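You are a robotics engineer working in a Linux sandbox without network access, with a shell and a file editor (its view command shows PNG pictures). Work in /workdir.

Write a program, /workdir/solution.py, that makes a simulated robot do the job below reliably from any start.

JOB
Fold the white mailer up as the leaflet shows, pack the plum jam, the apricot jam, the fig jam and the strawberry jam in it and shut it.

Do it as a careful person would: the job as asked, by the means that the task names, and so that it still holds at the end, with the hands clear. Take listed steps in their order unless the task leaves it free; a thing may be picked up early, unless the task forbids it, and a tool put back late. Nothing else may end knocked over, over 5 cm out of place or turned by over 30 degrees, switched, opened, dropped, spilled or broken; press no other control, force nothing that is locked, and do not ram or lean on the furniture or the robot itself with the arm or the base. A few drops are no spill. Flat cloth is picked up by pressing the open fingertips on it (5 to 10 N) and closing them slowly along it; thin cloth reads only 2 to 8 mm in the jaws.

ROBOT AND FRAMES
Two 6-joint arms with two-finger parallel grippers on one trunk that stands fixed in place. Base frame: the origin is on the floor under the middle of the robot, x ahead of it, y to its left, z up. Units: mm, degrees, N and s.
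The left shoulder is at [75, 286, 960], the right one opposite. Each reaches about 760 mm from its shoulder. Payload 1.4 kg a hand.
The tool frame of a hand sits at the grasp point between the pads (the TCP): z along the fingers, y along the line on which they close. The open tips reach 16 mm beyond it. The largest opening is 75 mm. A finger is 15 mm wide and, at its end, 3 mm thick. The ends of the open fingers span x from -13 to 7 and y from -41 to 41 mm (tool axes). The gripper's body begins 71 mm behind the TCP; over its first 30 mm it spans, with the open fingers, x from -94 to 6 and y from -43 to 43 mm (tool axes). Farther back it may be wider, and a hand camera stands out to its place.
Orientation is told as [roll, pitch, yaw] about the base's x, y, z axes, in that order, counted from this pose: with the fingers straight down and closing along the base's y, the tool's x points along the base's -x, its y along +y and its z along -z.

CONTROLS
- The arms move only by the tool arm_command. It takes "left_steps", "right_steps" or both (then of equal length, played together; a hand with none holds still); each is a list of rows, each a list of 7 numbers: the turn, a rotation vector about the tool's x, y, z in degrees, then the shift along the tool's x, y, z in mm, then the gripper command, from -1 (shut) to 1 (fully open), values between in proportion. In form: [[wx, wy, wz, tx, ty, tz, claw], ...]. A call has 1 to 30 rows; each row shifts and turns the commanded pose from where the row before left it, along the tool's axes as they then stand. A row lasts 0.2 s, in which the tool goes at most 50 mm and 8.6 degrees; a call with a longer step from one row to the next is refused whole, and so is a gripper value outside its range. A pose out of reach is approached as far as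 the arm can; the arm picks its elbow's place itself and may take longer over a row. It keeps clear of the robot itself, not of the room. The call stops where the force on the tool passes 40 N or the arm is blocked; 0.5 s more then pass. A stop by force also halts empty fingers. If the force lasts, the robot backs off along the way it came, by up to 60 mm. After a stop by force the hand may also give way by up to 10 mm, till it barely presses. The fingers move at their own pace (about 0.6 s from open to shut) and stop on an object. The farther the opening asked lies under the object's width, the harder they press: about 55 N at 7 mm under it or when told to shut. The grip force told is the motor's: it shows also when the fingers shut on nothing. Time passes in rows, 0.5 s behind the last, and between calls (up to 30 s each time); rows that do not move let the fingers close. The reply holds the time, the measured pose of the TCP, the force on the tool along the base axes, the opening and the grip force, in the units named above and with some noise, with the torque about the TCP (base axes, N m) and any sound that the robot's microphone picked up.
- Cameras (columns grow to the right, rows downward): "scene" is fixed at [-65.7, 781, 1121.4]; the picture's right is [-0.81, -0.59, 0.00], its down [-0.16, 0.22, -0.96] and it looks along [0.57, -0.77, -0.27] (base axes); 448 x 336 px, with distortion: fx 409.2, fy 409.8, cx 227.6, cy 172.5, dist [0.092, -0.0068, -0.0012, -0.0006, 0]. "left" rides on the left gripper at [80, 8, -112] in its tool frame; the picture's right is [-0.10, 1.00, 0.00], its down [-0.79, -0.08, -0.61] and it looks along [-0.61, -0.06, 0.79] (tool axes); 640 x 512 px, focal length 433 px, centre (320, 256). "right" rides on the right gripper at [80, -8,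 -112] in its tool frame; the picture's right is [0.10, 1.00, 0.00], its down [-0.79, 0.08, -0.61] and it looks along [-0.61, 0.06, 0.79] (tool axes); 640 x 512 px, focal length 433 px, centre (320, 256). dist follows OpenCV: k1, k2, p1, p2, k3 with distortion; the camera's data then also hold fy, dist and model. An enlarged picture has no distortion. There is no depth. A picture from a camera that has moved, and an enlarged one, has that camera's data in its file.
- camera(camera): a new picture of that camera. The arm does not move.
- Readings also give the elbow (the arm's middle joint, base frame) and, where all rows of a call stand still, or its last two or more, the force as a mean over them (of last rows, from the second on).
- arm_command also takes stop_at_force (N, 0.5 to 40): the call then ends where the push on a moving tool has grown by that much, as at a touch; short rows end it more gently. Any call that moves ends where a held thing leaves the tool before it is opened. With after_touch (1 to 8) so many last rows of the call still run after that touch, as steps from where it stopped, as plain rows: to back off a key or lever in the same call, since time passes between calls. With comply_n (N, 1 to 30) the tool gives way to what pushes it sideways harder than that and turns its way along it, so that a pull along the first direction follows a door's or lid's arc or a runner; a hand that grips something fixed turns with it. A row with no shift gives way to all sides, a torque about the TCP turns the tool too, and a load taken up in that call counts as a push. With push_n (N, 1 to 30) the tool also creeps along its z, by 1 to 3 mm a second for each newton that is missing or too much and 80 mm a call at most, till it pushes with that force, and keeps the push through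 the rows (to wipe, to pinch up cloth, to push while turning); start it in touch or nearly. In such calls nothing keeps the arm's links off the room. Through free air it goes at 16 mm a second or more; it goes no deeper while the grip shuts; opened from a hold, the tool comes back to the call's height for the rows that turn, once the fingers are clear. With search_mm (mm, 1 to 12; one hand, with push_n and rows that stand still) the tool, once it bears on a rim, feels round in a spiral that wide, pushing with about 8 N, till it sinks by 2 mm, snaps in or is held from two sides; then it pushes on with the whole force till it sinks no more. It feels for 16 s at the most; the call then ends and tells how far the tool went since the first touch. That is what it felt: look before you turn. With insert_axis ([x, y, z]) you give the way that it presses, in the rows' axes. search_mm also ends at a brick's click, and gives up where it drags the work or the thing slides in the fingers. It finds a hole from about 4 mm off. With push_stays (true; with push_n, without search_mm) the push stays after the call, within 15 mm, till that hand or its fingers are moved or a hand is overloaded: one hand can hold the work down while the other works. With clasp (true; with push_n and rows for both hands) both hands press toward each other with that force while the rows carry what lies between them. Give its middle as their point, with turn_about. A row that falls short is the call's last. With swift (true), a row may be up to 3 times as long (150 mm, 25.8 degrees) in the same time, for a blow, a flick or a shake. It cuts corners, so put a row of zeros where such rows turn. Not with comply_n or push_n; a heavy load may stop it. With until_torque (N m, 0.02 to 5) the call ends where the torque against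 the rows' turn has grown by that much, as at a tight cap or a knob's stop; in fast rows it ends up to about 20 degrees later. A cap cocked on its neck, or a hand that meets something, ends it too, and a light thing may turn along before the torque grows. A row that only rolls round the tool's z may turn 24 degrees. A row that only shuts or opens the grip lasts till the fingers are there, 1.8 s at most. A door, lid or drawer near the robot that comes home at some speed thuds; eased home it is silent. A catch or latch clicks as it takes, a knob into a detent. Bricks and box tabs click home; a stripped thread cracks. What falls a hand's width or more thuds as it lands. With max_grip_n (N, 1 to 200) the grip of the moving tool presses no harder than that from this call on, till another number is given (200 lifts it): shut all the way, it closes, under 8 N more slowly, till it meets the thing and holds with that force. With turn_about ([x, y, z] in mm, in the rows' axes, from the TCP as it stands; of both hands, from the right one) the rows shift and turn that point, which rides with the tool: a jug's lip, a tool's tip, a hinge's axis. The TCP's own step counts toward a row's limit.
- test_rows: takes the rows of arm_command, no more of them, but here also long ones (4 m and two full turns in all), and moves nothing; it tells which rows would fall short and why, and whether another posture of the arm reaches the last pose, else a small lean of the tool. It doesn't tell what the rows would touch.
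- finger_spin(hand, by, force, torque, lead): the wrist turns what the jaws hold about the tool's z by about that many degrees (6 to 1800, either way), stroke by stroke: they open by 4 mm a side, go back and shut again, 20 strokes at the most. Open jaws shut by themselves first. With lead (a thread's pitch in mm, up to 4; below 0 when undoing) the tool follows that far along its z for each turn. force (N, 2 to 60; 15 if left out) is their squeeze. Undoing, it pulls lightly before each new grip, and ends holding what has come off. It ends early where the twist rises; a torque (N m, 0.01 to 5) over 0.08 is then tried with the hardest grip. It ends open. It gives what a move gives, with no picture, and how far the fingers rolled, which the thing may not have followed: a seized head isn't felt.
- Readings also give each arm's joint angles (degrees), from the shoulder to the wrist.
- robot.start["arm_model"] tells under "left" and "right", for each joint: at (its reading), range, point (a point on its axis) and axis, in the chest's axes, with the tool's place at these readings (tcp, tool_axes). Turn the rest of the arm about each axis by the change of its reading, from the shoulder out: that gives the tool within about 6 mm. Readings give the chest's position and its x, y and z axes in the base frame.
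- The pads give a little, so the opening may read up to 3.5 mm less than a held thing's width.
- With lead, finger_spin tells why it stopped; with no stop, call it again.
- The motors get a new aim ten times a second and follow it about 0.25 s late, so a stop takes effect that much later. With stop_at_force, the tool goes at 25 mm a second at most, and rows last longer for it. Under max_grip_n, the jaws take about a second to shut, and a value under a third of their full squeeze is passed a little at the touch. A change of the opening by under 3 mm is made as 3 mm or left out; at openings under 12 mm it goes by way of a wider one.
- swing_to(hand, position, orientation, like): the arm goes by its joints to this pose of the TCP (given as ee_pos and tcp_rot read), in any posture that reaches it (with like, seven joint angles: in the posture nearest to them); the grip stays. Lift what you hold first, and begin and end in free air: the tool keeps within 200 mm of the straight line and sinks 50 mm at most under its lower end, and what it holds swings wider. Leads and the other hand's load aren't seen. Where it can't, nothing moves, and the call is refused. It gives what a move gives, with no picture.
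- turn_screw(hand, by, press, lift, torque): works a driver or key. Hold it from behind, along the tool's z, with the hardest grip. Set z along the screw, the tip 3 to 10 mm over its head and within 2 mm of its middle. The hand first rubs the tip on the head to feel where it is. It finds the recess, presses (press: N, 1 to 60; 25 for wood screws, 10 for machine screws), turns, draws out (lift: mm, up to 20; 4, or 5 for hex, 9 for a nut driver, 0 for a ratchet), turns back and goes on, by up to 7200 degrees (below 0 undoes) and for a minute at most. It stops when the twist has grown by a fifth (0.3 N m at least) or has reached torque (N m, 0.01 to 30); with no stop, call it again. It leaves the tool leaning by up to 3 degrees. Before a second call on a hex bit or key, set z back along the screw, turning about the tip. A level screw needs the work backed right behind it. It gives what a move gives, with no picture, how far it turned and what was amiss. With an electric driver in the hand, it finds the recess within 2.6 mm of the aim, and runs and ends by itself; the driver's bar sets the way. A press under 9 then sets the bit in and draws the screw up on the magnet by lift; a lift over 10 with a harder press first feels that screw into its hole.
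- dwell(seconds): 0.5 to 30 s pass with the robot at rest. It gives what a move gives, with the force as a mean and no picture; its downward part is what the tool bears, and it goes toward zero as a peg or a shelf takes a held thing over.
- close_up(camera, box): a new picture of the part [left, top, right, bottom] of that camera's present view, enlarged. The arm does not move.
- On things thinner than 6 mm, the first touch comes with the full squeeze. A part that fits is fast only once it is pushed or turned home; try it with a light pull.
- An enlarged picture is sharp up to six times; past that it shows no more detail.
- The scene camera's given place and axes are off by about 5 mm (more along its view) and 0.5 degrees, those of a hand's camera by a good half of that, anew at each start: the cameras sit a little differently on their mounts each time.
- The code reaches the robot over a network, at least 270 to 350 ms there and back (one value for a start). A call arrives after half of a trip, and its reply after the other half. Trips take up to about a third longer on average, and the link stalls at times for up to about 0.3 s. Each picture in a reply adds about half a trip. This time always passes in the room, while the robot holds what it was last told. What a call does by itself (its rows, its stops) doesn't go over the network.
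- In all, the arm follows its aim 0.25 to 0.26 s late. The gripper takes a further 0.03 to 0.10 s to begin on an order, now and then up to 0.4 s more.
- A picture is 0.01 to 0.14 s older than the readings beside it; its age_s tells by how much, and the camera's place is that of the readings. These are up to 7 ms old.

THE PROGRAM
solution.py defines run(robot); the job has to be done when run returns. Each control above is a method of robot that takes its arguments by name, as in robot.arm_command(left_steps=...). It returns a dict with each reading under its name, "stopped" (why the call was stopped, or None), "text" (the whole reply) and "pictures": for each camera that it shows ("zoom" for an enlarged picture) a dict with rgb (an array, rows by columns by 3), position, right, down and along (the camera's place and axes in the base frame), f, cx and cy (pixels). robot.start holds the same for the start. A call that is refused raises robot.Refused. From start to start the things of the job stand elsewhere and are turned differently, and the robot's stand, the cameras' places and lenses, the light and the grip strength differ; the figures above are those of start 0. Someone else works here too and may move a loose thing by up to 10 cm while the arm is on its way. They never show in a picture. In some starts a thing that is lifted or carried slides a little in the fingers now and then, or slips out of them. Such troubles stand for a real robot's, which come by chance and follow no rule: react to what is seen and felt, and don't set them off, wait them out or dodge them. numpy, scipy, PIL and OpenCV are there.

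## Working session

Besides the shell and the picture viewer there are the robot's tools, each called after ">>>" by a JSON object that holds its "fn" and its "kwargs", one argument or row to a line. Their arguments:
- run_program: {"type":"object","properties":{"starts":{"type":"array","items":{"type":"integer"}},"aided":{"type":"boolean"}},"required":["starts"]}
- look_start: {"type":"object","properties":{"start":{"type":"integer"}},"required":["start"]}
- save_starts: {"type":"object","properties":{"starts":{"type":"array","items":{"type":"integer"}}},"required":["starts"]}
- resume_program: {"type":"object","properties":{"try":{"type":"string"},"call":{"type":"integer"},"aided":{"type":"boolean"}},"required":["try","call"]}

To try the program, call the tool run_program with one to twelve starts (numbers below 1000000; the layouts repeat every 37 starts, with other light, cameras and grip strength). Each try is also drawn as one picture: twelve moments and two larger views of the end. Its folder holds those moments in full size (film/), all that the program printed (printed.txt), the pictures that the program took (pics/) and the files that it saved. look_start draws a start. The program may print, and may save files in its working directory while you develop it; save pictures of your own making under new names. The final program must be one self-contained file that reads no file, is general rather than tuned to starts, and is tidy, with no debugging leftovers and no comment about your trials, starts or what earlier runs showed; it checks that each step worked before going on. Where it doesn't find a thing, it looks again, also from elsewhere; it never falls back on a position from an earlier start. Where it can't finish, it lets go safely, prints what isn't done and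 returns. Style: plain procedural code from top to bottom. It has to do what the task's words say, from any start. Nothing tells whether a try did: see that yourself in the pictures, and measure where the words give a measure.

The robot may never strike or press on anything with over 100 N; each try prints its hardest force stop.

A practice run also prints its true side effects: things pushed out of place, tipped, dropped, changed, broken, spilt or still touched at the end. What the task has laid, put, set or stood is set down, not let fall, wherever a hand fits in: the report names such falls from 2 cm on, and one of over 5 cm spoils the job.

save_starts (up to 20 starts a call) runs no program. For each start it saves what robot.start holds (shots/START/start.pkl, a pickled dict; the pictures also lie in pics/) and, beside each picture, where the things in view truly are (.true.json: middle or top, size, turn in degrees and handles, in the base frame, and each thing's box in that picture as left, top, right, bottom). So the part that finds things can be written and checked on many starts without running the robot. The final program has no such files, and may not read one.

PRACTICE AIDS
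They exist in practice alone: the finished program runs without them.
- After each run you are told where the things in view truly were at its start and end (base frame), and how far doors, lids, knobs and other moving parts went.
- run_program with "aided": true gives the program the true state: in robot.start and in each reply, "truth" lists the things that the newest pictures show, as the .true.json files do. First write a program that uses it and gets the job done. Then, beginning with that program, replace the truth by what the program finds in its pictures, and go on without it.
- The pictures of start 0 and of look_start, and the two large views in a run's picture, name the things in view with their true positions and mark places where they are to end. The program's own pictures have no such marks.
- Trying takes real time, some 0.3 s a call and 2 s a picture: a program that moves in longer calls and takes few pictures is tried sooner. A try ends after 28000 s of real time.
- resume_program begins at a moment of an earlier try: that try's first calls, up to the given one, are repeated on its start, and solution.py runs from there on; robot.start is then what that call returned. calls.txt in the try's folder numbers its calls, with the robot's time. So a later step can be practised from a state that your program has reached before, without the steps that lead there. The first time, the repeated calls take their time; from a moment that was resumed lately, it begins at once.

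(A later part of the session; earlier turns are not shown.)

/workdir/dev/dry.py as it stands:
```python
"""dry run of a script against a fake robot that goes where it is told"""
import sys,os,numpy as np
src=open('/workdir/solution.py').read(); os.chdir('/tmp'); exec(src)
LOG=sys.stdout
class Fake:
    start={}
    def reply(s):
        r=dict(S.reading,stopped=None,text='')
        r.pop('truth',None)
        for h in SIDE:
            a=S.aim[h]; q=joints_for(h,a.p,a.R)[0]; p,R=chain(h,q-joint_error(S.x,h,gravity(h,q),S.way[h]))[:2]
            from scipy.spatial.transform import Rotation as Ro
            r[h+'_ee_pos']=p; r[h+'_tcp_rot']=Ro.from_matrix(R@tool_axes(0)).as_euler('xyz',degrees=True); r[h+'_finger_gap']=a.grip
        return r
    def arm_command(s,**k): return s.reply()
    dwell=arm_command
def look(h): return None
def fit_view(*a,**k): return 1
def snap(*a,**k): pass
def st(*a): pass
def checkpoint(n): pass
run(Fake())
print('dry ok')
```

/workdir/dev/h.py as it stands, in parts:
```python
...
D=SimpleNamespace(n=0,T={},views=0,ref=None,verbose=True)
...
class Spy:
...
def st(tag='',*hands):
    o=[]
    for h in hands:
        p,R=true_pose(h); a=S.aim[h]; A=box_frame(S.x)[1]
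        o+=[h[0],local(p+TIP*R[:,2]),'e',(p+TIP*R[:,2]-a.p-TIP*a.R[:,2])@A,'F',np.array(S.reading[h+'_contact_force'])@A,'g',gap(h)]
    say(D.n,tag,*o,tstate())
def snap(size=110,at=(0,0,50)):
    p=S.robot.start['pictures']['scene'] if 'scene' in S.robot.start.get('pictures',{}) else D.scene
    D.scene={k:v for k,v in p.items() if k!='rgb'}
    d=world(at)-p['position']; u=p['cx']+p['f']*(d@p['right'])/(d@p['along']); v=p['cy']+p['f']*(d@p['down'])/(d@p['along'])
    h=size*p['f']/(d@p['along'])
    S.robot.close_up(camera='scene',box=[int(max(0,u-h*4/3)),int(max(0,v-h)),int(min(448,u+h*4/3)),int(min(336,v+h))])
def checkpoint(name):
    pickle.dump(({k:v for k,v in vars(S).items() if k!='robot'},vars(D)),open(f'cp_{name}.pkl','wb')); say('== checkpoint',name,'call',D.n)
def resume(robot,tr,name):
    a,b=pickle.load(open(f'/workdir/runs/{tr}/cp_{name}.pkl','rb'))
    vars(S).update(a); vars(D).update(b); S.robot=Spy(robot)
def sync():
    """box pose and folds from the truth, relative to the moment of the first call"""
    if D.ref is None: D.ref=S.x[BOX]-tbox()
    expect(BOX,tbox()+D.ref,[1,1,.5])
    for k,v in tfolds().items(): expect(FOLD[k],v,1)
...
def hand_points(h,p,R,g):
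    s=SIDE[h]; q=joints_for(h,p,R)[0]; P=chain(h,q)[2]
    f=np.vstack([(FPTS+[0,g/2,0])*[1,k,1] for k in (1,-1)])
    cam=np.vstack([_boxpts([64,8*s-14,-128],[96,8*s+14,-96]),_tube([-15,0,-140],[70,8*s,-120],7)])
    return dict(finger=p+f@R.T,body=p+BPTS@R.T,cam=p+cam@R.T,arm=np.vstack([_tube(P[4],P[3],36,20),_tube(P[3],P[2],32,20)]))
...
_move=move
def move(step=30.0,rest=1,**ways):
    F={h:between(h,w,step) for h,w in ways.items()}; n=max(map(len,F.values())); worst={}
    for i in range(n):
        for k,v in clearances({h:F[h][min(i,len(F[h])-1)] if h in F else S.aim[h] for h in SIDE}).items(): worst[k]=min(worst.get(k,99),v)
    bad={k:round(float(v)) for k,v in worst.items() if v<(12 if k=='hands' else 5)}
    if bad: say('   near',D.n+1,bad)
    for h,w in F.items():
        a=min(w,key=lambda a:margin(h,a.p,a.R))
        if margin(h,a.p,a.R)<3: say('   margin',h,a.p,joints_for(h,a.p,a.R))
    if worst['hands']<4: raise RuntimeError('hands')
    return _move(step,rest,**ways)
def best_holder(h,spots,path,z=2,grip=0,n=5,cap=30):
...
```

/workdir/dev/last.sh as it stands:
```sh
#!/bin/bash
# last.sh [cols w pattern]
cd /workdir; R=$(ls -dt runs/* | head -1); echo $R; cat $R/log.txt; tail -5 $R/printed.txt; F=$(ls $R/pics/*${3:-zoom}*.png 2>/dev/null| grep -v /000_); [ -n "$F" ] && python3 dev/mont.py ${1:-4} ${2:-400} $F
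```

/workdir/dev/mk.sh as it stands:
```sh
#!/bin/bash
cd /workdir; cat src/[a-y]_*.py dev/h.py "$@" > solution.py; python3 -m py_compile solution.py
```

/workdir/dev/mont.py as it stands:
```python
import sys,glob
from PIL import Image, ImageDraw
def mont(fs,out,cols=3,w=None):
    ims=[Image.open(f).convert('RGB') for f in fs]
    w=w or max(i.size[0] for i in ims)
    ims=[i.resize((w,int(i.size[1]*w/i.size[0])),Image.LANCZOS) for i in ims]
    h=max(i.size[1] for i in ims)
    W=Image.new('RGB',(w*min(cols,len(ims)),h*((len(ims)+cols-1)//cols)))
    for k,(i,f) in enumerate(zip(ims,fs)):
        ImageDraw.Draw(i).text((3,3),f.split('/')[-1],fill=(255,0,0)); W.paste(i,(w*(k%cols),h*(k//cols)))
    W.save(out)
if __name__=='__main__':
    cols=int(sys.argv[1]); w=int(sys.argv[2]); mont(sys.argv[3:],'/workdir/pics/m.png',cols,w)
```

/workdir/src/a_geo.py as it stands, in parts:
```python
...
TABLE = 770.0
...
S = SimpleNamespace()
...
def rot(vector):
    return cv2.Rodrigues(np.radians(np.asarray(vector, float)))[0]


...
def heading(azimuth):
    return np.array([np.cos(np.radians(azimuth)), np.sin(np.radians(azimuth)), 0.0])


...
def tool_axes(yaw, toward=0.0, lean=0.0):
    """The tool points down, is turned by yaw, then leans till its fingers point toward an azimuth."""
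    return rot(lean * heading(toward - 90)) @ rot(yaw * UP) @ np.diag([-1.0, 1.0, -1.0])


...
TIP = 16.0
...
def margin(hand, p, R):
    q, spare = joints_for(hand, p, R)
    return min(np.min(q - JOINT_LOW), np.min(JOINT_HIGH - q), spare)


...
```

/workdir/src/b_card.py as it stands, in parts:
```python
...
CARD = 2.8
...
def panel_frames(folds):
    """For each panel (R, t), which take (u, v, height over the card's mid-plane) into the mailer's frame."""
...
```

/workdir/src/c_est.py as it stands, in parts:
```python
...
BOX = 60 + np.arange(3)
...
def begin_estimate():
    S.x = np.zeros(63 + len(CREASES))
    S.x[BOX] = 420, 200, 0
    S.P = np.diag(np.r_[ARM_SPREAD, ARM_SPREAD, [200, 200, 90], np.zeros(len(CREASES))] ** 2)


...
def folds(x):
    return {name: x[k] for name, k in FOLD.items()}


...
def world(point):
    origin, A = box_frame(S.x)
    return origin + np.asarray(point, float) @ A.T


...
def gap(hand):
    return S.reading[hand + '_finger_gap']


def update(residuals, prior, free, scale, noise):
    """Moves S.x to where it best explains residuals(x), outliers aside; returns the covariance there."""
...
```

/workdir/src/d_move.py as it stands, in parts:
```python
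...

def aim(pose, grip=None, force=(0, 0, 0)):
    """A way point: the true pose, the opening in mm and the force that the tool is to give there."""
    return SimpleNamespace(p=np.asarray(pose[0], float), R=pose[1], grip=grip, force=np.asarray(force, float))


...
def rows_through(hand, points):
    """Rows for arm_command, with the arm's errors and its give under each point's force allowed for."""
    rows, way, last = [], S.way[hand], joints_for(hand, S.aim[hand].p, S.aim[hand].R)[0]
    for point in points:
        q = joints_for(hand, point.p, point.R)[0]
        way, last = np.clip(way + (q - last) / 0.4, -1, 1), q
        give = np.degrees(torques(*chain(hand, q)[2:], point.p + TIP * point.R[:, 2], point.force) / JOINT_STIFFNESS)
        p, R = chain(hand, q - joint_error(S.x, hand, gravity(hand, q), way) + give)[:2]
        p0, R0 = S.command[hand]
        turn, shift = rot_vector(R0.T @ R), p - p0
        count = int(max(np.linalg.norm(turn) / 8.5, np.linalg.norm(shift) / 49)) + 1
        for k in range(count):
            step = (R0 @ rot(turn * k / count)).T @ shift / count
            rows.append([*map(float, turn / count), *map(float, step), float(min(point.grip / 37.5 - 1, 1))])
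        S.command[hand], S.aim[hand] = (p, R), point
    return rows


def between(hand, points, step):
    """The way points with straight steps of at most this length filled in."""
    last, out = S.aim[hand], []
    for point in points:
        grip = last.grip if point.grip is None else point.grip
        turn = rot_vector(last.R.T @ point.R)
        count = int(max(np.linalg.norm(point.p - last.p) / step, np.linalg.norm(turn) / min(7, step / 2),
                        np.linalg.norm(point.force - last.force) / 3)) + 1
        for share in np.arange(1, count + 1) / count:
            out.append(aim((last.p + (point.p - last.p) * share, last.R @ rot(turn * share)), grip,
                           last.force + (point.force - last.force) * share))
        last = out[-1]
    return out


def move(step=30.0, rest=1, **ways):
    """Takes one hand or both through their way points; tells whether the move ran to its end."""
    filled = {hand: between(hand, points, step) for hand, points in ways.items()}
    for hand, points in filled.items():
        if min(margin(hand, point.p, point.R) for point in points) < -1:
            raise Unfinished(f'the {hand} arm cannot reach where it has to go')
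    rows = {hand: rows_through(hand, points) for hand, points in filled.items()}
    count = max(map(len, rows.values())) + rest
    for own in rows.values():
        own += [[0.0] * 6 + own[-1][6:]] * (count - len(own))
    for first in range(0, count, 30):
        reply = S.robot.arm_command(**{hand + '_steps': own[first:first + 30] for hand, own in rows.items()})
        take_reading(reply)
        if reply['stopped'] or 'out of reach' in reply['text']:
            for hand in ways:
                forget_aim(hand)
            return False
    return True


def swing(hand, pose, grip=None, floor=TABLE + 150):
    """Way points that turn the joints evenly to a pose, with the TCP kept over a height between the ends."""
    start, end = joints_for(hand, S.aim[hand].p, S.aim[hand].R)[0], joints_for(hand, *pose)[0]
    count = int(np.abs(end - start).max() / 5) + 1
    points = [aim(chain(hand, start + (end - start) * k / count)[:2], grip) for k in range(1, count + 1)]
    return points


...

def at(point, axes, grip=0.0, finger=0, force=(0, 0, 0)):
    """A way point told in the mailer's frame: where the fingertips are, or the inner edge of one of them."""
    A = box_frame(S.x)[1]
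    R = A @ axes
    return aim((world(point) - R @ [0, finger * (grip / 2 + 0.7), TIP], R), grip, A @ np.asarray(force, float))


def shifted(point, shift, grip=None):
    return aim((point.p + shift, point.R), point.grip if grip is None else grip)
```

View /workdir/pics/lay.png

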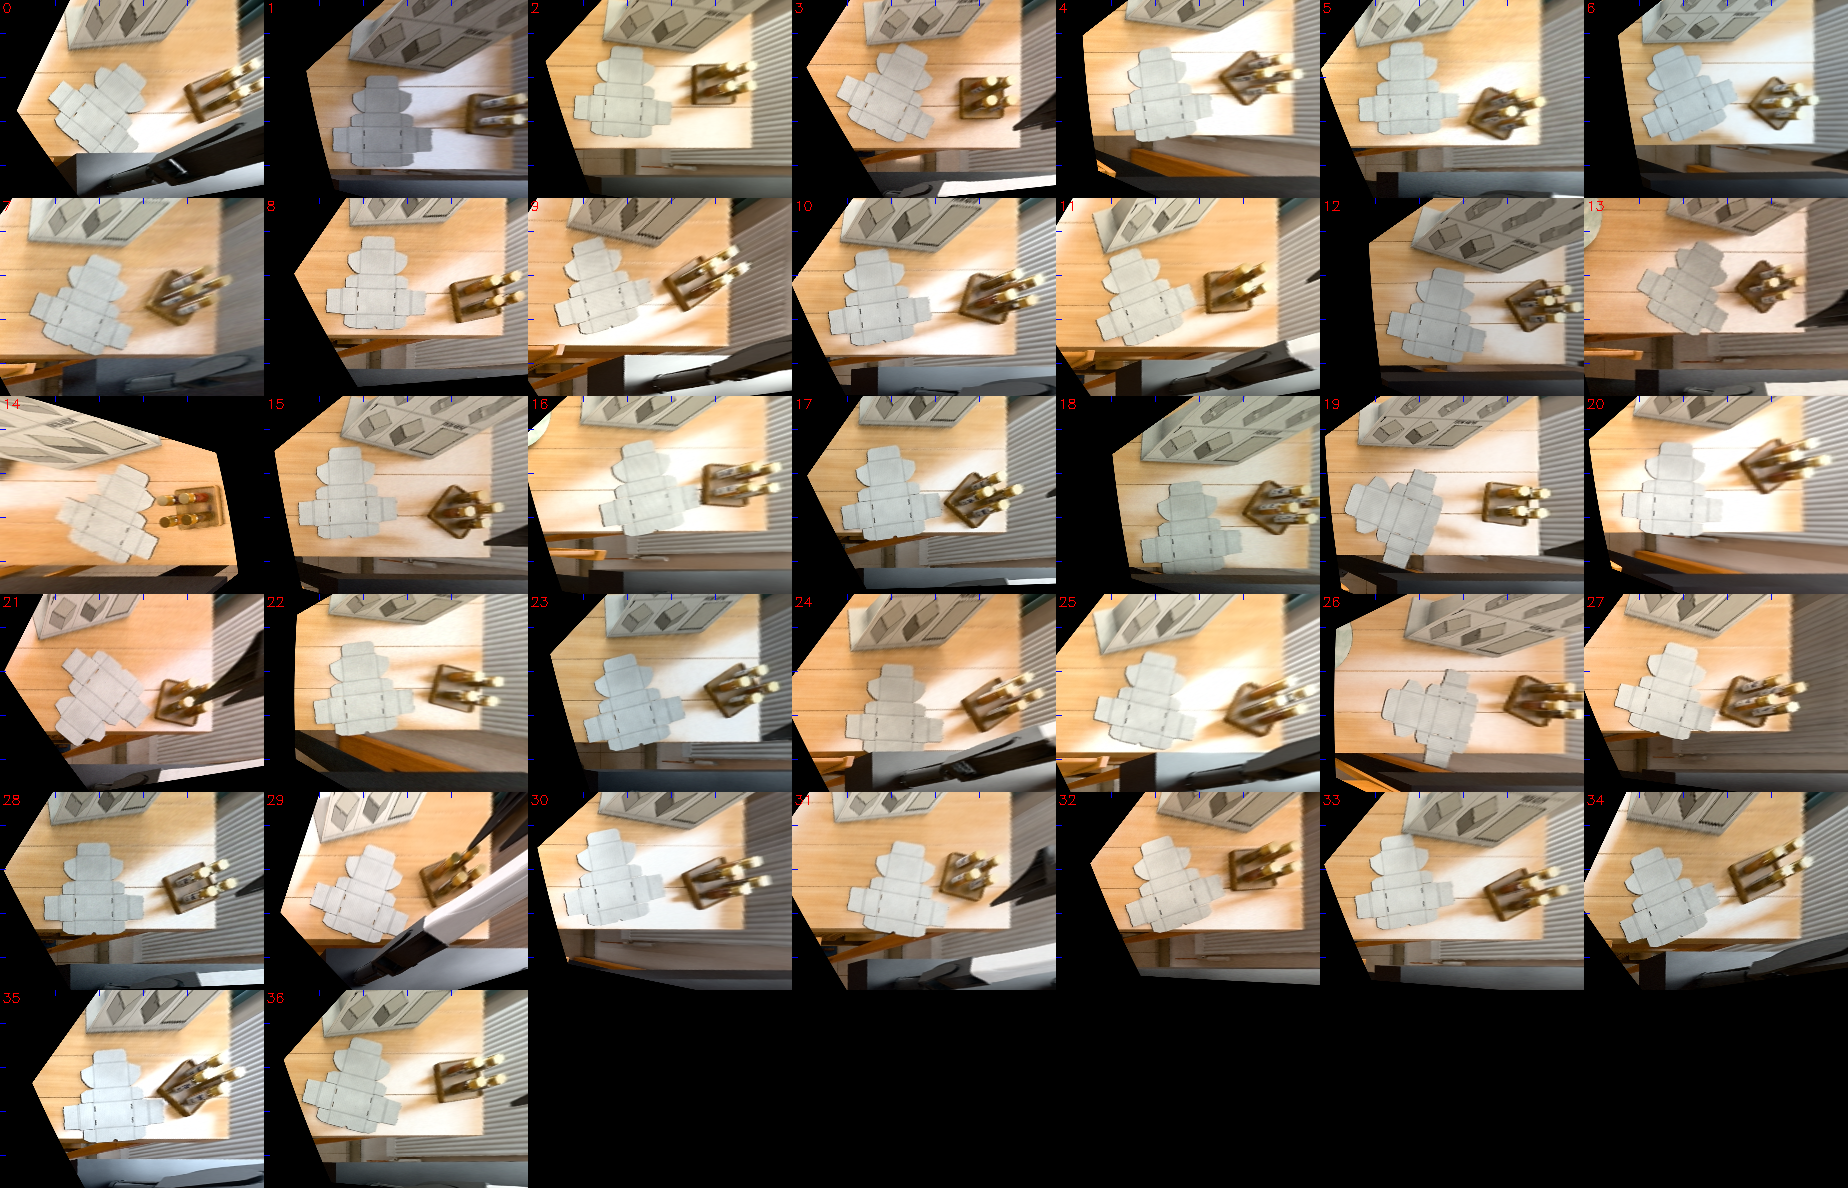

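```bash
cd /workdir; python3 - <<'E'
import re
s=open('src/d_move.py').read()
s=s.replace('''def aim(pose, grip=None, force=(0, 0, 0)):
    """A way point: the true pose, the opening in mm and the force that the tool is to give there."""
    return SimpleNamespace(p=np.asarray(pose[0], float), R=pose[1], grip=grip, force=np.asarray(force, float))
''','''def aim(pose, grip=None, force=(0, 0, 0), off=0.0, shut=False):
    """A way point: the true pose, the opening, and the force to give there at a fingertip off the middle.

    With shut the jaws are told to close all the way, and the opening is the one that they should stop at.
    """
    return SimpleNamespace(p=np.asarray(pose[0], float), R=pose[1], grip=grip, force=np.asarray(force, float), off=off, shut=shut)
''')
s=s.replace("point.p + TIP * point.R[:, 2], point.force)","point.p + point.R @ [0, point.off, TIP], point.force)")
s=s.replace("float(min(point.grip / 37.5 - 1, 1))])","-1.0 if point.shut else float(min(point.grip / 37.5 - 1, 1))])")
s=s.replace("""            out.append(aim((last.p + (point.p - last.p) * share, last.R @ rot(turn * share)), grip,
                           last.force + (point.force - last.force) * share))""","""            out.append(aim((last.p + (point.p - last.p) * share, last.R @ rot(turn * share)), last.grip + (grip - last.grip) * share,
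                           last.force + (point.force - last.force) * share, last.off + (point.off - last.off) * share, point.shut))""")
s=s.replace("def move(step=30.0, rest=1, **ways):","def move(step=30.0, rest=1, options=None, **ways):")
s=s.replace("for hand, own in rows.items()})\n","for hand, own in rows.items()}, **(options or {}))\n")
s=s.replace('''def at(point, axes, grip=0.0, finger=0, force=(0, 0, 0)):''','''def at(point, axes, grip=0.0, finger=0, force=(0, 0, 0), shut=False):''')
s=s.replace('''    return aim((world(point) - R @ [0, finger * (grip / 2 + 0.7), TIP], R), grip, A @ np.asarray(force, float))''','''    off = finger * (grip / 2 + 0.7)
    return aim((world(point) - R @ [0, off, TIP], R), grip, A @ np.asarray(force, float), off, shut)''')
open('src/d_move.py','w').write(s)
s=open('dev/h.py').read()
s=s.replace("def move(step=30.0,rest=1,**ways):","def move(step=30.0,rest=1,options=None,**ways):").replace("_move(step,rest,**ways)","_move(step,rest,options,**ways)")
s=s.replace("vars(S).update(a); vars(D).update(b); S.robot=Spy(robot)","vars(S).update(a); vars(D).update(b); S.robot=Spy(robot)\n    for a in S.aim.values(): a.off=getattr(a,'off',0.); a.shut=getattr(a,'shut',False)")
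s=s.replace("'g',gap(h)]","'g',gap(h),round(S.reading[h+'_finger_force'])]")
open('dev/h.py','w').write(s)
E
cat > dev/e8.py <<'E'
def pinch_lift(hand,crease,out,R,yaw,peak=40,s0=6,press=18,squeeze=9,slant=0):
    w=heading(out); outer=1 if heading(yaw+90)@w>0 else -1
    base=rot(slant*heading(-90))@tool_axes(yaw)
    ax=lambda a: rot(a*heading(out-90))@base
    P=np.array([*crease,CARD])-s0*w
    mid=P+w*(R+s0-s0)/2+w*s0-[0,0,1.4]
    move(**{hand:swing(hand,(lambda a:(a.p,a.R))(at(mid+[0,0,70],ax(-2),75)),75)})
    move(12,**{hand:[at(mid+[0,0,15],ax(-2),75),at(mid,ax(-2),75,0,[0,0,-press])]}); st('down',hand)
    move(12,6,dict(max_grip_n=squeeze),**{hand:[at(mid,ax(-2),R+s0,0,[0,0,-press],True)]}); st('shut',hand)
    s=gap(hand)+1-R; P=mid-w*gap(hand)/2+[0,0,1.4]
    for A in ([2,6,10],[15,20,25],np.arange(30,peak+1,5)):
        move(10,**{hand:[at(P,ax(a),np.sqrt(R*R+s*s+2*R*s*np.cos(np.radians(a))),-outer,[0,0,-press],True) for a in A]}); st(f'tilt{A[-1]}',hand)
    snap(80,mid+[0,0,30])
    move(10,2,dict(max_grip_n=200),**{hand:[at(P+[0,0,6],ax(peak),gap(hand),-outer,shut=True),at(P+[0,0,10]+w*3,ax(peak),75,-outer),at(P+[0,0,70],ax(15),75,-outer)]}); st('off',hand)
    sync()
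def run(robot):
    resume(robot,'014_start35','cal'); sync()
    move(right=swing('right',(np.array([290,-300,1000]),tool_axes(0)),75))
    pinch_lift('left',(-57.5,35),180,62.5,-90)
    pinch_lift('left',(0,151.3),90,64.7,0,45)
    pinch_lift('left',(186,76.7),90,52,0,45,s0=10,slant=22)
    pinch_lift('left',(0,-151.3),-90,64.7,0,45)
    snap(200); checkpoint('b')
E
dev/mk.sh dev/e8.py; python3 dev/dry.py
```

```text
dry ok
```

>>> {"fn": "resume_program", "kwargs": {
  "try": "014_start35",
  "call": 34,
  "aided": true
}}

```text
start 35: the program crashed; ended at 167 s after 27 calls; force stops 0; side effects: none; picture: runs/026_start35/film.png
truly, at the start (base frame, mm): white mailer middle [388.0, 149.0, 771.0], turned -86.0 degrees; plum jam middle [497.0, -108.0, 799.0], turned -120.0 degrees; white mailer inside top [392.0, 149.0, 773.0], turned -86.0 degrees; apricot jam middle [443.0, -167.0, 799.0], turned -144.0 degrees; fig jam middle [502.0, -221.0, 799.0], turned -120.0 degrees; strawberry jam middle [556.0, -162.0, 799.0], turned -144.0 degrees; white mailer front wall middle [300.0, 142.0, 771.0], turned to 0.0 degrees (shut 90.0, open 0.0); white mailer right front ear middle [309.0, 32.0, 771.0], turned to -0.0 degrees (shut 90.0, open 0.0); white mailer right inner wall middle [402.0, -40.0, 771.0], turned to 0.0 degrees (shut 90.0, open 0.0); white mailer right wall top middle [400.0, -6.0, 771.0], turned to 0.0 degrees (shut 90.0, open 0.0); white mailer right outer wall middle [397.0, 29.0, 771.0], turned to -0.0 degrees (shut 90.0, open 0.0); jam tray middle [499.0, -164.0, 776.0], turned -132.0 degrees; white mailer left front ear middle [293.0, 252.0, 771.0], turned to -0.0 degrees (shut 90.0, open 0.0); white mailer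 left outer wall middle [379.0, 268.0, 771.0], turned to -0.0 degrees (shut 90.0, open 0.0); white mailer back wall middle [477.0, 155.0, 771.0], turned to -0.0 degrees (shut 90.0, open 0.0); white mailer right back ear middle [484.0, 45.0, 771.0], turned to 0.0 degrees (shut 90.0, open 0.0)
truly, at the end (base frame, mm): white mailer middle [402.0, 122.0, 772.0], turned -94.0 degrees; plum jam middle [497.0, -110.0, 799.0], turned -120.0 degrees; white mailer inside top [406.0, 121.0, 773.0], turned -94.0 degrees; apricot jam middle [444.0, -169.0, 799.0], turned -144.0 degrees; fig jam middle [503.0, -223.0, 799.0], turned -120.0 degrees; strawberry jam middle [557.0, -163.0, 799.0], turned -144.0 degrees; white mailer left back ear middle [497.0, 226.0, 772.0], turned to 0.1 degrees (shut 90.0, open 0.0); white mailer left lid wing middle [585.0, 209.0, 772.0], turned to -0.2 degrees (shut 90.0, open 0.0); white mailer left inner wall middle [415.0, 309.0, 781.0], turned to 17.5 degrees (shut 90.0, open 0.0); white mailer left wall top middle [413.0, 276.0, 772.0], turned to 0.4 degrees (shut 90.0, open 0.0); white mailer left outer wall middle [410.0, 241.0, 772.0], turned to 0.0 degrees (shut 90.0, open 0.0); white mailer lid middle [578.0, 109.0, 772.0], turned to 0.2 degrees (shut 90.0, open 0.0); white mailer back wall middle [491.0, 115.0, 772.0], turned to -0.0 degrees (shut 90.0, open 0.0); white mailer tuck flap middle [661.0, 103.0, 772.0], turned to 0.0 degrees (shut 90.0, open 0.0); white mailer left front ear middle [323.0, 238.0, 779.0], turned to 0.0 degrees (shut 90.0, open 0.0); white mailer right lid wing middle [571.0, 9.0, 772.0], turned to 0.1 degrees (shut 90.0, open 0.0)
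truly, parts that move: white mailer front wall turns from 90 (shut) to 0 (open) degrees: 0 at the start, 0 to 41.3 on the way, 13.6 at the end; white mailer right front ear turns from 90 (shut) to 0 (open) degrees: -0 at the start, -0 to -0 on the way, 0 at the end; white mailer right inner wall turns from 90 (shut) to 0 (open) degrees: 0 at the start, 0 to 0 on the way, 0 at the end; white mailer right wall top turns from 90 (shut) to 0 (open) degrees: 0 at the start, 0 to 0 on the way, -0 at the end; white mailer right outer wall turns from 90 (shut) to 0 (open) degrees: -0 at the start, -0 to 0.3 on the way, 0 at the end; white mailer left front ear turns from 90 (shut) to 0 (open) degrees: -0 at the start, -0 to -0 on the way, 0 at the end; white mailer left outer wall turns from 90 (shut) to 0 (open) degrees: -0 at the start, -0.1 to 0.2 on the way, 0 at the end; white mailer back wall turns from 90 (shut) to 0 (open) degrees: -0 at the start, -0.1 to -0 on the way, -0 at the end
Traceback (most recent call last):
  File "solution.py", line 781, in run
    pinch_lift('left',(0,-151.3),-90,64.7,0,45)
    ~~~~~~~~~~^^^^^^^^^^^^^^^^^^^^^^^^^^^^^^^^^
  File "solution.py", line 766, in pinch_lift
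    move(**{hand:swing(hand,(lambda a:(a.p,a.R))(at(mid+[0,0,70],ax(-2),75)),75)})
    ~~~~^^^^^^^^^^^^^^^^^^^^^^^^^^^^^^^^^^^^^^^^^^^^^^^^^^^^^^^^^^^^^^^^^^^^^^^^^^
  File "solution.py", line 741, in move
    return _move(step,rest,options,**ways)
  File "solution.py", line 541, in move
    raise Unfinished(f'the {hand} arm cannot reach where it has to go')
<run_path>.Unfinished: the left arm cannot reach where it has to go
```

```bash
cd /workdir; dev/last.sh 3 520 | head -40
```

```text
runs/026_start35
39 down l [-95.9  36.3  -1. ] e [-7.2  1.3 -2.4] F [-3.1 -1.5 17. ] g 74.8 0  B[388. 149.   4.]
40 shut l [-90.6  36.3  -1.6] e [-1.8  1.3 -3. ] F [-2.2 -2.3 16.9] g 61.3 10  B[387. 149.   4.]
41 tilt10 l [-89.9  35.2   5.1] e [-0.5  0.2 -3.3] F [-2.2 -0.3 13.7] g 60.8 8 front=12 B[387. 149.   4.]
42 tilt25 l [-87.   35.   12.5] e [ 0.   0.  -3.7] F [ 0.1 -2.  18.4] g 59.4 10 front=27 B[387. 149.   4.]
43 tilt40 l [-81.6  34.7  19. ] e [ 0.9 -0.3 -4.3] F [-2.7 -0.6 15.3] g 59.1 10 front=41 B[387. 149.   4.]
45 off l [-97.6  35.8  82.1] e [-2.6  0.8 -0.5] F [ 1.  -0.5 -0.1] g 75.0 0 front=14 B[387. 147.   5.]
47 down l [  0.  183.3  -1.9] e [ 0.  -0.4 -3.3] F [ 0.5 -1.  11.9] g 74.8 0 front=14 B[387. 147.   5.]
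48 shut l [ -0.  183.9  -2.3] e [-0.   0.2 -3.7] F [ 0.1  0.3 14.6] g 70.0 6 front=14 B[387. 147.   5.]
49 tilt10 l [  0.2 184.8   4.9] e [ 0.2  0.6 -4.2] F [ 0.6  0.6 14.2] g 67.2 6 front=14 tL=6 iL=6 B[387. 147.   4.]
50 tilt25 l [  0.1 182.5  13.1] e [ 0.1  1.3 -4.9] F [-0.4  0.4 10.6] g 62.7 8 front=14 tL=8 iL=20 B[387. 146.   5.]
51 tilt45 l [ -0.1 173.2  21.5] e [-0.1 -0.4 -6.3] F [ 0.9  3.  10. ] g 57.1 6 front=14 tL=6 iL=42 B[389. 142.   5.]
   !! 53 stopped in row 2 (left hand): the held thing left the tool; the commanded pose is now the measured one
53 off l [  6.  159.9   9.3] e [-0.  0. -0.] F [-0.7  1.3  0.4] g 0.0 38 front=14 iL=18 B[389. 141.   5.]
55 down l [171.5 105.5  -4.3] e [-14.5   2.8  -5.7] F [-2.7 -1.2 25. ] g 74.8 0 front=14? iL=18 B[402. 122.  -4.]
56 shut l [173.9 110.3  -5.1] e [-12.1   7.6  -6.5] F [-3.2  0.3 23.1] g 0.0 36 front=14? iL=18 B[402. 122.  -4.]
57 tilt10 l [174.4 111.3  -4.2] e [-11.6   3.4  -8. ] F [-2.6 -0.3 19.3] g 0.0 37 front=14? iL=18 B[402. 122.  -4.]
58 tilt25 l [175.5 112.4  -3.4] e [-10.5  -1.1 -11.2] F [ 0.4 -1.3 13.5] g 0.0 36 front=14? iL=18 B[402. 122.  -4.]
59 tilt45 l [176.5 112.1  -1.8] e [ -9.5  -5.1 -19.1] F [-2.3  1.2  9.2] g 0.0 36 front=14? iL=18 B[402. 122.  -4.]
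61 off l [184.1 140.6  80.4] e [-1.9  1.  -2.2] F [3.5 0.2 0.2] g 75.0 0 front=14? iL=18 B[402. 122.  -4.]
   margin left [386.9 -51.2 856. ] (array([44.2, 74.7, 13.8, 92.8, 91.5, 40.7]), np.float64(3.5887411172552675e-05))
  File "solution.py", line 741, in move
    return _move(step,rest,options,**ways)
  File "solution.py", line 541, in move
    raise Unfinished(f'the {hand} arm cannot reach where it has to go')
<run_path>.Unfinished: the left arm cannot reach where it has to go
```

View /workdir/pics/m.png

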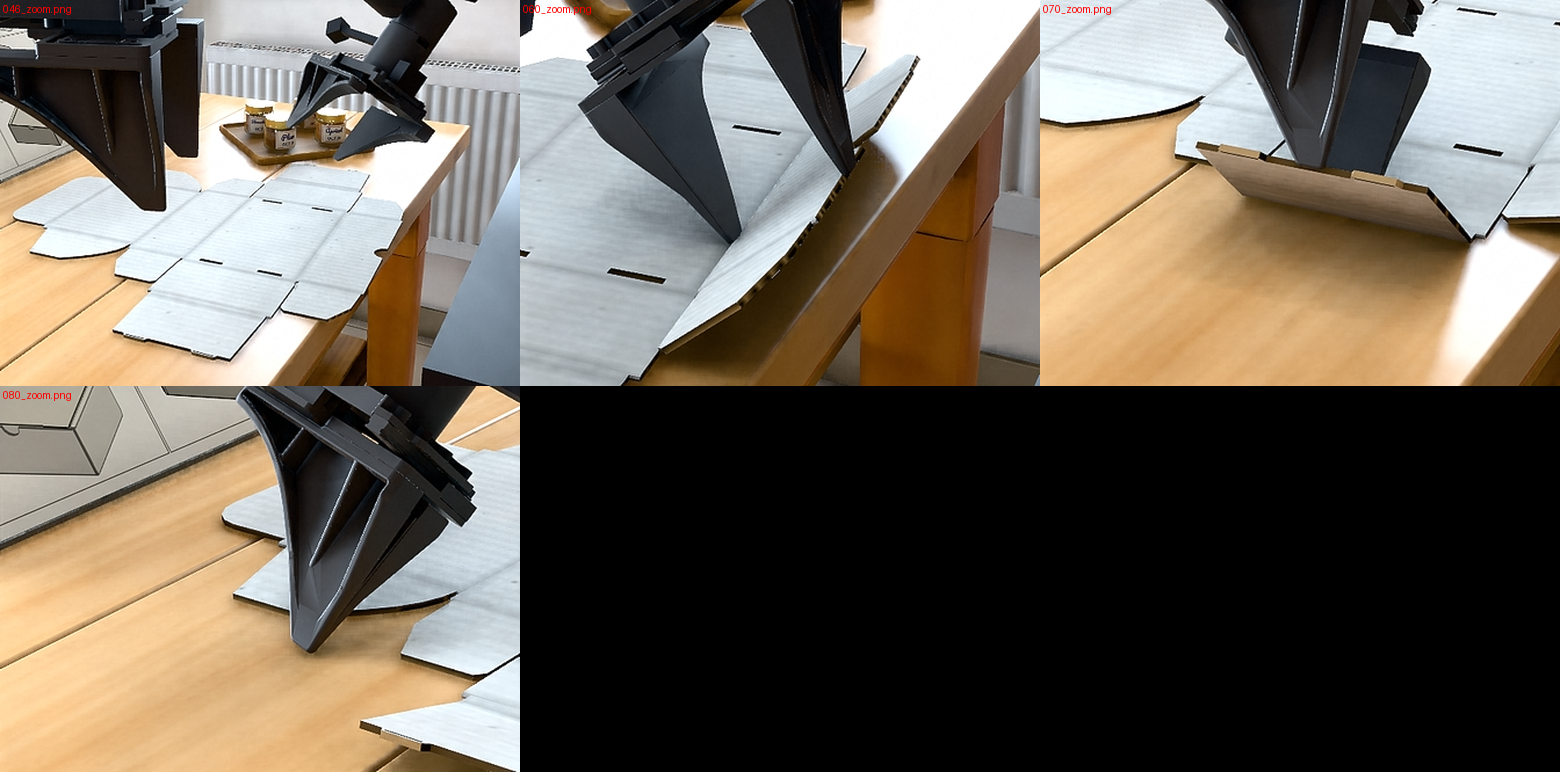

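```bash
cd /workdir; cat >> src/d_move.py <<'E'
def on(panel, angles, point, axes, grip=0.0, finger=0, force=(0, 0, 0), shut=False):
    """A way point that rides with a panel when the creases stand at these angles; told as for the flat blank."""
    R, t = panel_frames({**folds(S.x), **angles})[panel]
    return at(t + R @ np.asarray(point, float), R @ axes, grip, finger, force, shut)


def go(hand, point):
    """Goes through free air to a way point, turning the joints evenly."""
    move(**{hand: swing(hand, (point.p, point.R), point.grip)})


E
cat > dev/s.py <<'E'
def pinch_lift(hand,crease,out,R,yaw,peak=40,s0=6,press=18,squeeze=9,slant=0):
    w=heading(out); outer=1 if heading(yaw+90)@w>0 else -1
    base=rot(slant*heading(-90))@tool_axes(yaw)
    ax=lambda a: rot(a*heading(out-90))@base
    mid=np.array([*crease,1.4])+w*(R-s0)/2
    go(hand,at(mid+[0,0,70],ax(-2),75))
    move(12,**{hand:[at(mid+[0,0,15],ax(-2),75),at(mid,ax(-2),75,0,[0,0,-press])]}); st('down',hand)
    move(12,6,dict(max_grip_n=squeeze),**{hand:[at(mid,ax(-2),R+s0,0,[0,0,-press],True)]}); st('shut',hand)
    s=gap(hand)+1-R; P=mid-w*gap(hand)/2+[0,0,1.4]
    move(10,**{hand:[at(P,ax(a),np.sqrt(R*R+s*s+2*R*s*np.cos(np.radians(a))),-outer,[0,0,-press],True) for a in np.linspace(0,peak,int(peak/5))]}); st(f'tilt',hand)
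    move(10,2,dict(max_grip_n=200),**{hand:[at(P+[0,0,3],ax(peak),gap(hand)+12,-outer),at(P+[0,0,10]+w*3,ax(peak),75,-outer),at(P+[0,0,70],ax(15),75,-outer)]}); st('off',hand)
    sync()
def hold(hand,spot,azimuth,lean,press=20,side=(0,0),yaw=None):
    ax=tool_axes(azimuth if yaw is None else yaw,azimuth,lean); P=np.array([*spot,CARD])
    go(hand,at(P+[0,0,90],ax,0))
    move(15,**{hand:[at(P+[0,0,12],ax,0),at(P,ax,0),at(P,ax,0,0,[*side,-press])]}); st('hold',hand)
    D.hold=(hand,P,ax)
def unhold():
    hand,P,ax=D.hold
    move(15,**{hand:[at(P+[0,0,4],ax,0),at(P+[0,0,90],ax,0)]})
E
cat > dev/e8.py <<'E'
def run(robot):
    resume(robot,'014_start35','cal'); sync()
    move(right=swing('right',(np.array([290,-300,1000]),tool_axes(0)),75))
    pinch_lift('left',(186,76.7),90,52,0,58,s0=10,slant=22)
    W=('wing',1); ax=tool_axes(0,-90,90)
    G=lambda b,l,r=24,g=0,shut=True: on(W,{'back':b,'lid':l,W:36},[186,76.7+r,0],ax,g,shut=shut)
    go('left',shifted(G(0,0,75,26,False),[0,0,40]))
    hold('right',(-20,-10),62,38)
    move(10,left=[G(0,0,70,26,False),G(0,0,28,26,False)]); st('at','left'); snap(100,(150,80,30))
    move(10,3,left=[G(0,0,28,2)]); st('grip','left')
    for P in ([(10,0),(20,0),(30,0)],[(45,0),(60,0)],[(75,-15),(90,-30)],[(105,-45),(120,-60)],[(135,-75),(152,-92)]):
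        move(12,left=[G(b,l,28,2) for b,l in P]); st(P[-1],'left'); sync()
    snap(150)
    move(12,left=[G(b,l,28,2) for b,l in [(135,-80),(120,-70),(100,-57),(85,-48)]]); st('back','left')
    move(12,2,left=[G(85,-48,28,40,False),G(85,-48,90,40,False)]); st('off','left'); sync()
    unhold(); snap(200); checkpoint('b')
E
dev/mk.sh dev/s.py dev/e8.py; python3 dev/dry.py
```

```text
   margin left [561.6 240.2 806.1] (array([ 22.7,  88.8,  13.8,  80.5, 150.5,  16.8]), np.float64(-0.8722708201590876))
   margin left [561.5 240.6 807.2] (array([ 22.7,  88.7,  13.8,  80.6, 150.5,  16.7]), np.float64(-0.5902589635624054))
   margin left [517.2 307.7 858.8] (array([-16.5,  82.4,  13.8,  99.7,  37.7, -19.8]), np.float64(3.5887411172552675e-05))Traceback (most recent call last):
  File "/workdir/dev/dry.py", line 22, in <module>
    run(Fake())
    ~~~^^^^^^^^
  File "<string>", line 797, in run
  File "<string>", line 599, in go
  File "<string>", line 752, in move
  File "<string>", line 541, in move
Unfinished: the left arm cannot reach where it has to go
```

```bash
cd /workdir; cat > dev/off.py <<'E'
import os,sys,glob,numpy as np
os.chdir('/tmp')
for f in sorted(glob.glob('/workdir/src/[a-y]_*.py'))+['/workdir/dev/h.py']: exec(open(f).read())
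LOG=sys.stdout
begin_estimate()
def put(x,y,a,**k): S.x[BOX]=x,y,a
def low(h,a):
    v=hand_points(h,a.p,a.R,a.grip); return min(v[k][:,2].min() for k in ('body','cam','arm'))-TABLE
E
cat > /tmp/t.py <<'E'
exec(open('/workdir/dev/off.py').read())
W=('wing',1)
for box in [(400,150,0),(400,290,0),(400,150,20),(400,290,20),(300,100,0)]:
  put(*box)
  for sl in (0,15,30,45):
    ax=rot([0,0,sl])@tool_axes(0,-90,90)
    P=[on(W,{'back':b,'lid':l,W:36},[186,76.7+r,0],ax,g) for b,l,r,g in [(0,0,70,26),(0,0,28,26),(30,0,28,2),(60,0,28,2),(90,-30,28,2),(152,-92,28,2),(85,-48,90,40)]]
    base=rot((sl+15)*heading(-90))@tool_axes(0)
    Q=[at([186,67,3],rot(a*heading(0))@base,65,-1) for a in (0,30,58)]
    print(box,sl,[round(margin('left',a.p,a.R)) for a in P],round(min(low('left',a) for a in P)),'| lift',sl+15,[round(margin('left',a.p,a.R)) for a in Q],round(min(low('left',a) for a in Q)))
E
python3 /tmp/t.py
```

```text
(400, 150, 0) 0 [-71, -59, 30, 22, 22, 20, 26] 21 | lift 15 [26, 0, -44] 27
(400, 150, 0) 15 [4, 19, 27, 21, 19, 5, 19] 6 | lift 30 [70, 54, 27] 25
(400, 150, 0) 30 [34, 36, 31, -27, -33, -54, 19] -25 | lift 45 [70, 55, 31] 14
(400, 150, 0) 45 [41, 44, 2, -51, -58, -77, -13] -50 | lift 60 [46, 48, 38] -24
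(400, 290, 0) 0 [-133, -116, -22, 15, 15, 16, -20] 21 | lift 15 [21, 32, 25] 27
(400, 290, 0) 15 [-71, -50, 20, 3, 2, 2, 9] 6 | lift 30 [68, 62, 34] 25
(400, 290, 0) 30 [4, 27, 16, -42, -55, -89, 5] -25 | lift 45 [72, 67, 44] 14
(400, 290, 0) 45 [30, 32, 12, -56, -65, -85, -15] -50 | lift 60 [48, 40, 24] -24
(400, 150, 20) 0 [25, 34, 35, 34, 27, 12, 30] 21 | lift 15 [48, 14, -58] 27
(400, 150, 20) 15 [35, 37, 37, 4, 1, -26, 29] 6 | lift 30 [75, 49, 8] 25
(400, 150, 20) 30 [41, 45, 18, -38, -45, -73, 16] -25 | lift 45 [58, 44, 22] 14
(400, 150, 20) 45 [42, 35, -14, -63, -71, -91, -30] -50 | lift 60 [43, 43, 25] -24
(400, 290, 20) 0 [-58, -44, 29, 19, 19, 17, 26] 21 | lift 15 [44, 31, -9] 27
(400, 290, 20) 15 [14, 31, 25, 16, 14, 9, 17] 6 | lift 30 [74, 55, 27] 25
(400, 290, 20) 30 [32, 34, 27, -34, -41, -66, 14] -25 | lift 45 [62, 56, 32] 14
(400, 290, 20) 45 [38, 41, -1, -58, -66, -86, -18] -50 | lift 60 [41, 42, 31] -24
(300, 100, 0) 0 [18, 30, 31, 26, 24, 11, 26] 21 | lift 15 [56, 36, -7] 27
(300, 100, 0) 15 [33, 34, 30, 3, 2, -27, 20] 6 | lift 30 [62, 50, 25] 25
(300, 100, 0) 30 [36, 39, 19, -50, -59, -90, 15] -25 | lift 45 [45, 47, 23] 14
(300, 100, 0) 45 [40, 34, -20, -76, -86, -107, -38] -50 | lift 60 [33, 41, 28] -24
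```

```bash
cd /workdir; sed -i "s/slant=22)/slant=30)/; s/ax=tool_axes(0,-90,90)/ax=rot([0,0,14])@tool_axes(0,-90,90)/; s/\[186,76.7+r,0\]/[182,76.7+r,0]/" dev/e8.py; dev/mk.sh dev/s.py dev/e8.py; python3 dev/dry.py
```

```text
   near 51 {'l cam-table': 5}
   margin left [387.3 268.4 863.7] (array([-23.5,  31.7, 157.4, -86.1,  19.5,  11.6]), np.float64(354.91306854518086))
dry ok
```

>>> {"fn": "resume_program", "kwargs": {
  "try": "014_start35",
  "call": 34,
  "aided": true
}}

```text
start 35: the program ran to its end; ended at 157 s after 23 calls; force stops 0; side effects: none; picture: runs/027_start35/film.png
truly, at the start (base frame, mm): white mailer middle [388.0, 149.0, 771.0], turned -86.0 degrees; plum jam middle [497.0, -108.0, 799.0], turned -120.0 degrees; white mailer inside top [392.0, 149.0, 773.0], turned -86.0 degrees; apricot jam middle [443.0, -167.0, 799.0], turned -144.0 degrees; fig jam middle [502.0, -221.0, 799.0], turned -120.0 degrees; strawberry jam middle [556.0, -162.0, 799.0], turned -144.0 degrees; white mailer front wall middle [300.0, 142.0, 771.0], turned to 0.0 degrees (shut 90.0, open 0.0); white mailer right front ear middle [309.0, 32.0, 771.0], turned to -0.0 degrees (shut 90.0, open 0.0); white mailer right inner wall middle [402.0, -40.0, 771.0], turned to 0.0 degrees (shut 90.0, open 0.0); white mailer right wall top middle [400.0, -6.0, 771.0], turned to 0.0 degrees (shut 90.0, open 0.0); white mailer right outer wall middle [397.0, 29.0, 771.0], turned to -0.0 degrees (shut 90.0, open 0.0); jam tray middle [499.0, -164.0, 776.0], turned -132.0 degrees; white mailer left front ear middle [293.0, 252.0, 771.0], turned to -0.0 degrees (shut 90.0, open 0.0); white mailer left outer wall middle [379.0, 268.0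, 771.0], turned to -0.0 degrees (shut 90.0, open 0.0); white mailer back wall middle [477.0, 155.0, 771.0], turned to -0.0 degrees (shut 90.0, open 0.0); white mailer right back ear middle [484.0, 45.0, 771.0], turned to 0.0 degrees (shut 90.0, open 0.0)
truly, at the end (base frame, mm): white mailer middle [396.0, 158.0, 771.0], turned -86.0 degrees; plum jam middle [497.0, -108.0, 799.0], turned -120.0 degrees; white mailer inside top [400.0, 159.0, 773.0], turned -86.0 degrees; apricot jam middle [443.0, -167.0, 799.0], turned -144.0 degrees; fig jam middle [502.0, -221.0, 799.0], turned -120.0 degrees; strawberry jam middle [556.0, -162.0, 799.0], turned -144.0 degrees; white mailer front wall middle [307.0, 152.0, 772.0], turned to 0.1 degrees (shut 90.0, open 0.0); white mailer right outer wall middle [404.0, 38.0, 772.0], turned to 0.0 degrees (shut 90.0, open 0.0); white mailer right front ear middle [316.0, 42.0, 772.0], turned to 0.0 degrees (shut 90.0, open 0.0); white mailer back wall middle [485.0, 164.0, 772.0], turned to 0.0 degrees (shut 90.0, open 0.0); white mailer left back ear middle [476.0, 274.0, 772.0], turned to 0.2 degrees (shut 90.0, open 0.0); white mailer left wall top middle [386.0, 313.0, 772.0], turned to 0.0 degrees (shut 90.0, open 0.0); white mailer left inner wall middle [383.0, 347.0, 772.0], turned to 0.0 degrees (shut 90.0, open 0.0); white mailer right wall top middle [406.0, 4.0, 772.0], turned to 0.0 degrees (shut 90.0, open 0.0); white mailer left outer wall middle [388.0, 278.0, 772.0], turned to 0.0 degrees (shut 90.0, open 0.0); white mailer right back ear middle [491.0, 54.0, 772.0], turned to 0.0 degrees (shut 90.0, open 0.0)
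truly, parts that move: white mailer front wall turns from 90 (shut) to 0 (open) degrees: 0 at the start, 0 to 0.1 on the way, 0.1 at the end; white mailer right front ear turns from 90 (shut) to 0 (open) degrees: -0 at the start, -0 to -0 on the way, 0 at the end; white mailer right inner wall turns from 90 (shut) to 0 (open) degrees: 0 at the start, 0 to 0 on the way, 0 at the end; white mailer right wall top turns from 90 (shut) to 0 (open) degrees: 0 at the start, 0 to 0 on the way, 0 at the end; white mailer right outer wall turns from 90 (shut) to 0 (open) degrees: -0 at the start, -0 to -0 on the way, 0 at the end; white mailer left front ear turns from 90 (shut) to 0 (open) degrees: -0 at the start, -0 to -0 on the way, 0 at the end; white mailer left outer wall turns from 90 (shut) to 0 (open) degrees: -0 at the start, -0 to -0 on the way, 0 at the end; white mailer back wall turns from 90 (shut) to 0 (open) degrees: -0 at the start, -0.1 to -0 on the way, 0 at the end
```

```bash
cd /workdir; dev/last.sh 2 700 | head -40
```

```text
runs/027_start35
38 down l [165.8 100.1  -8.5] e [-20.2   2.4  -9.9] F [-5.5 -0.6 28.2] g 75.0 0  B[388. 149.   4.]
39 shut l [168.  100.1  -7.8] e [-18.    2.4  -9.2] F [-5.1  0.7 27. ] g 69.2 6  B[389. 150.   4.]
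40 tilt l [176.7  72.8   2.1] e [ -9.3  -7.5 -28.2] F [-1.2  0.3  7.4] g 0.0 10 wL=4 B[393. 158.   4.]
   near 41 {'l body-lid': 2, 'l body-table': 5}
41 off l [184.2 102.   80.9] e [-1.8  2.  -1.7] F [ 3.7 -0.9 -0.5] g 74.8 0 wL=4 B[395. 157.   4.]
44 hold r [-27.4 -18.9 -10.2] e [ -7.4  -8.9 -13. ] F [-3.3 -4.4 25.6] g 0.0 39 wL=4 B[395. 158.   4.]
45 at l [177.8  99.4  15.8] e [-4.2  0.  -2. ] F [ 2.5  1.7 -0.4] g 25.8 0 wL=2 B[395. 158.   4.]
47 grip l [179.1  99.3  15.5] e [-2.9 -0.  -2.4] F [ 3.4  1.  -0.8] g 0.0 38 wL=4 B[395. 158.   4.]
48 (30, 0) l [155.8  99.7  73.4] e [-1.3  0.4 -4.5] F [ 2.7  0.7 -0.4] g 0.0 38 wL=4 B[395. 158.   4.]
49 (60, 0) l [106.8  99.3 115.9] e [ 1.3 -0.  -1.5] F [ 1.  -0.3  1.4] g 0.0 38 wL=4 B[395. 158.   4.]
50 (90, -30) l [ 75.   98.2 122.6] e [ 1.  -1.1 -3.3] F [ 1.6 -0.5 -1.3] g 0.0 38 wL=4? B[395. 158.   4.]
51 (120, -60) l [ 43.6  99.3 116.3] e [ 1.1 -0.1 -1.1] F [ 0.9 -0.2 -0.6] g 0.0 39 wL=4? B[395. 158.   4.]
   near 52 {'l cam-table': 5}
52 (152, -92) l [19.2 99.6 93.8] e [0.8 0.2 1.3] F [ 0.2 -0.3 -0.2] g 0.0 39 wL=4? B[395. 158.   4.]
54 back l [103.4  98.9 117.5] e [ 1.2 -0.5  3.2] F [-2.  -1.2  0. ] g 0.0 38 wL=4 B[396. 158.   4.]
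55 off l [ 82.5 150.4 140.1] e [ 2.3  0.9 -3.3] F [ 1.2 -1.5 -1.8] g 40.0 0 wL=4? B[396. 158.   4.]
== checkpoint b call 57
```

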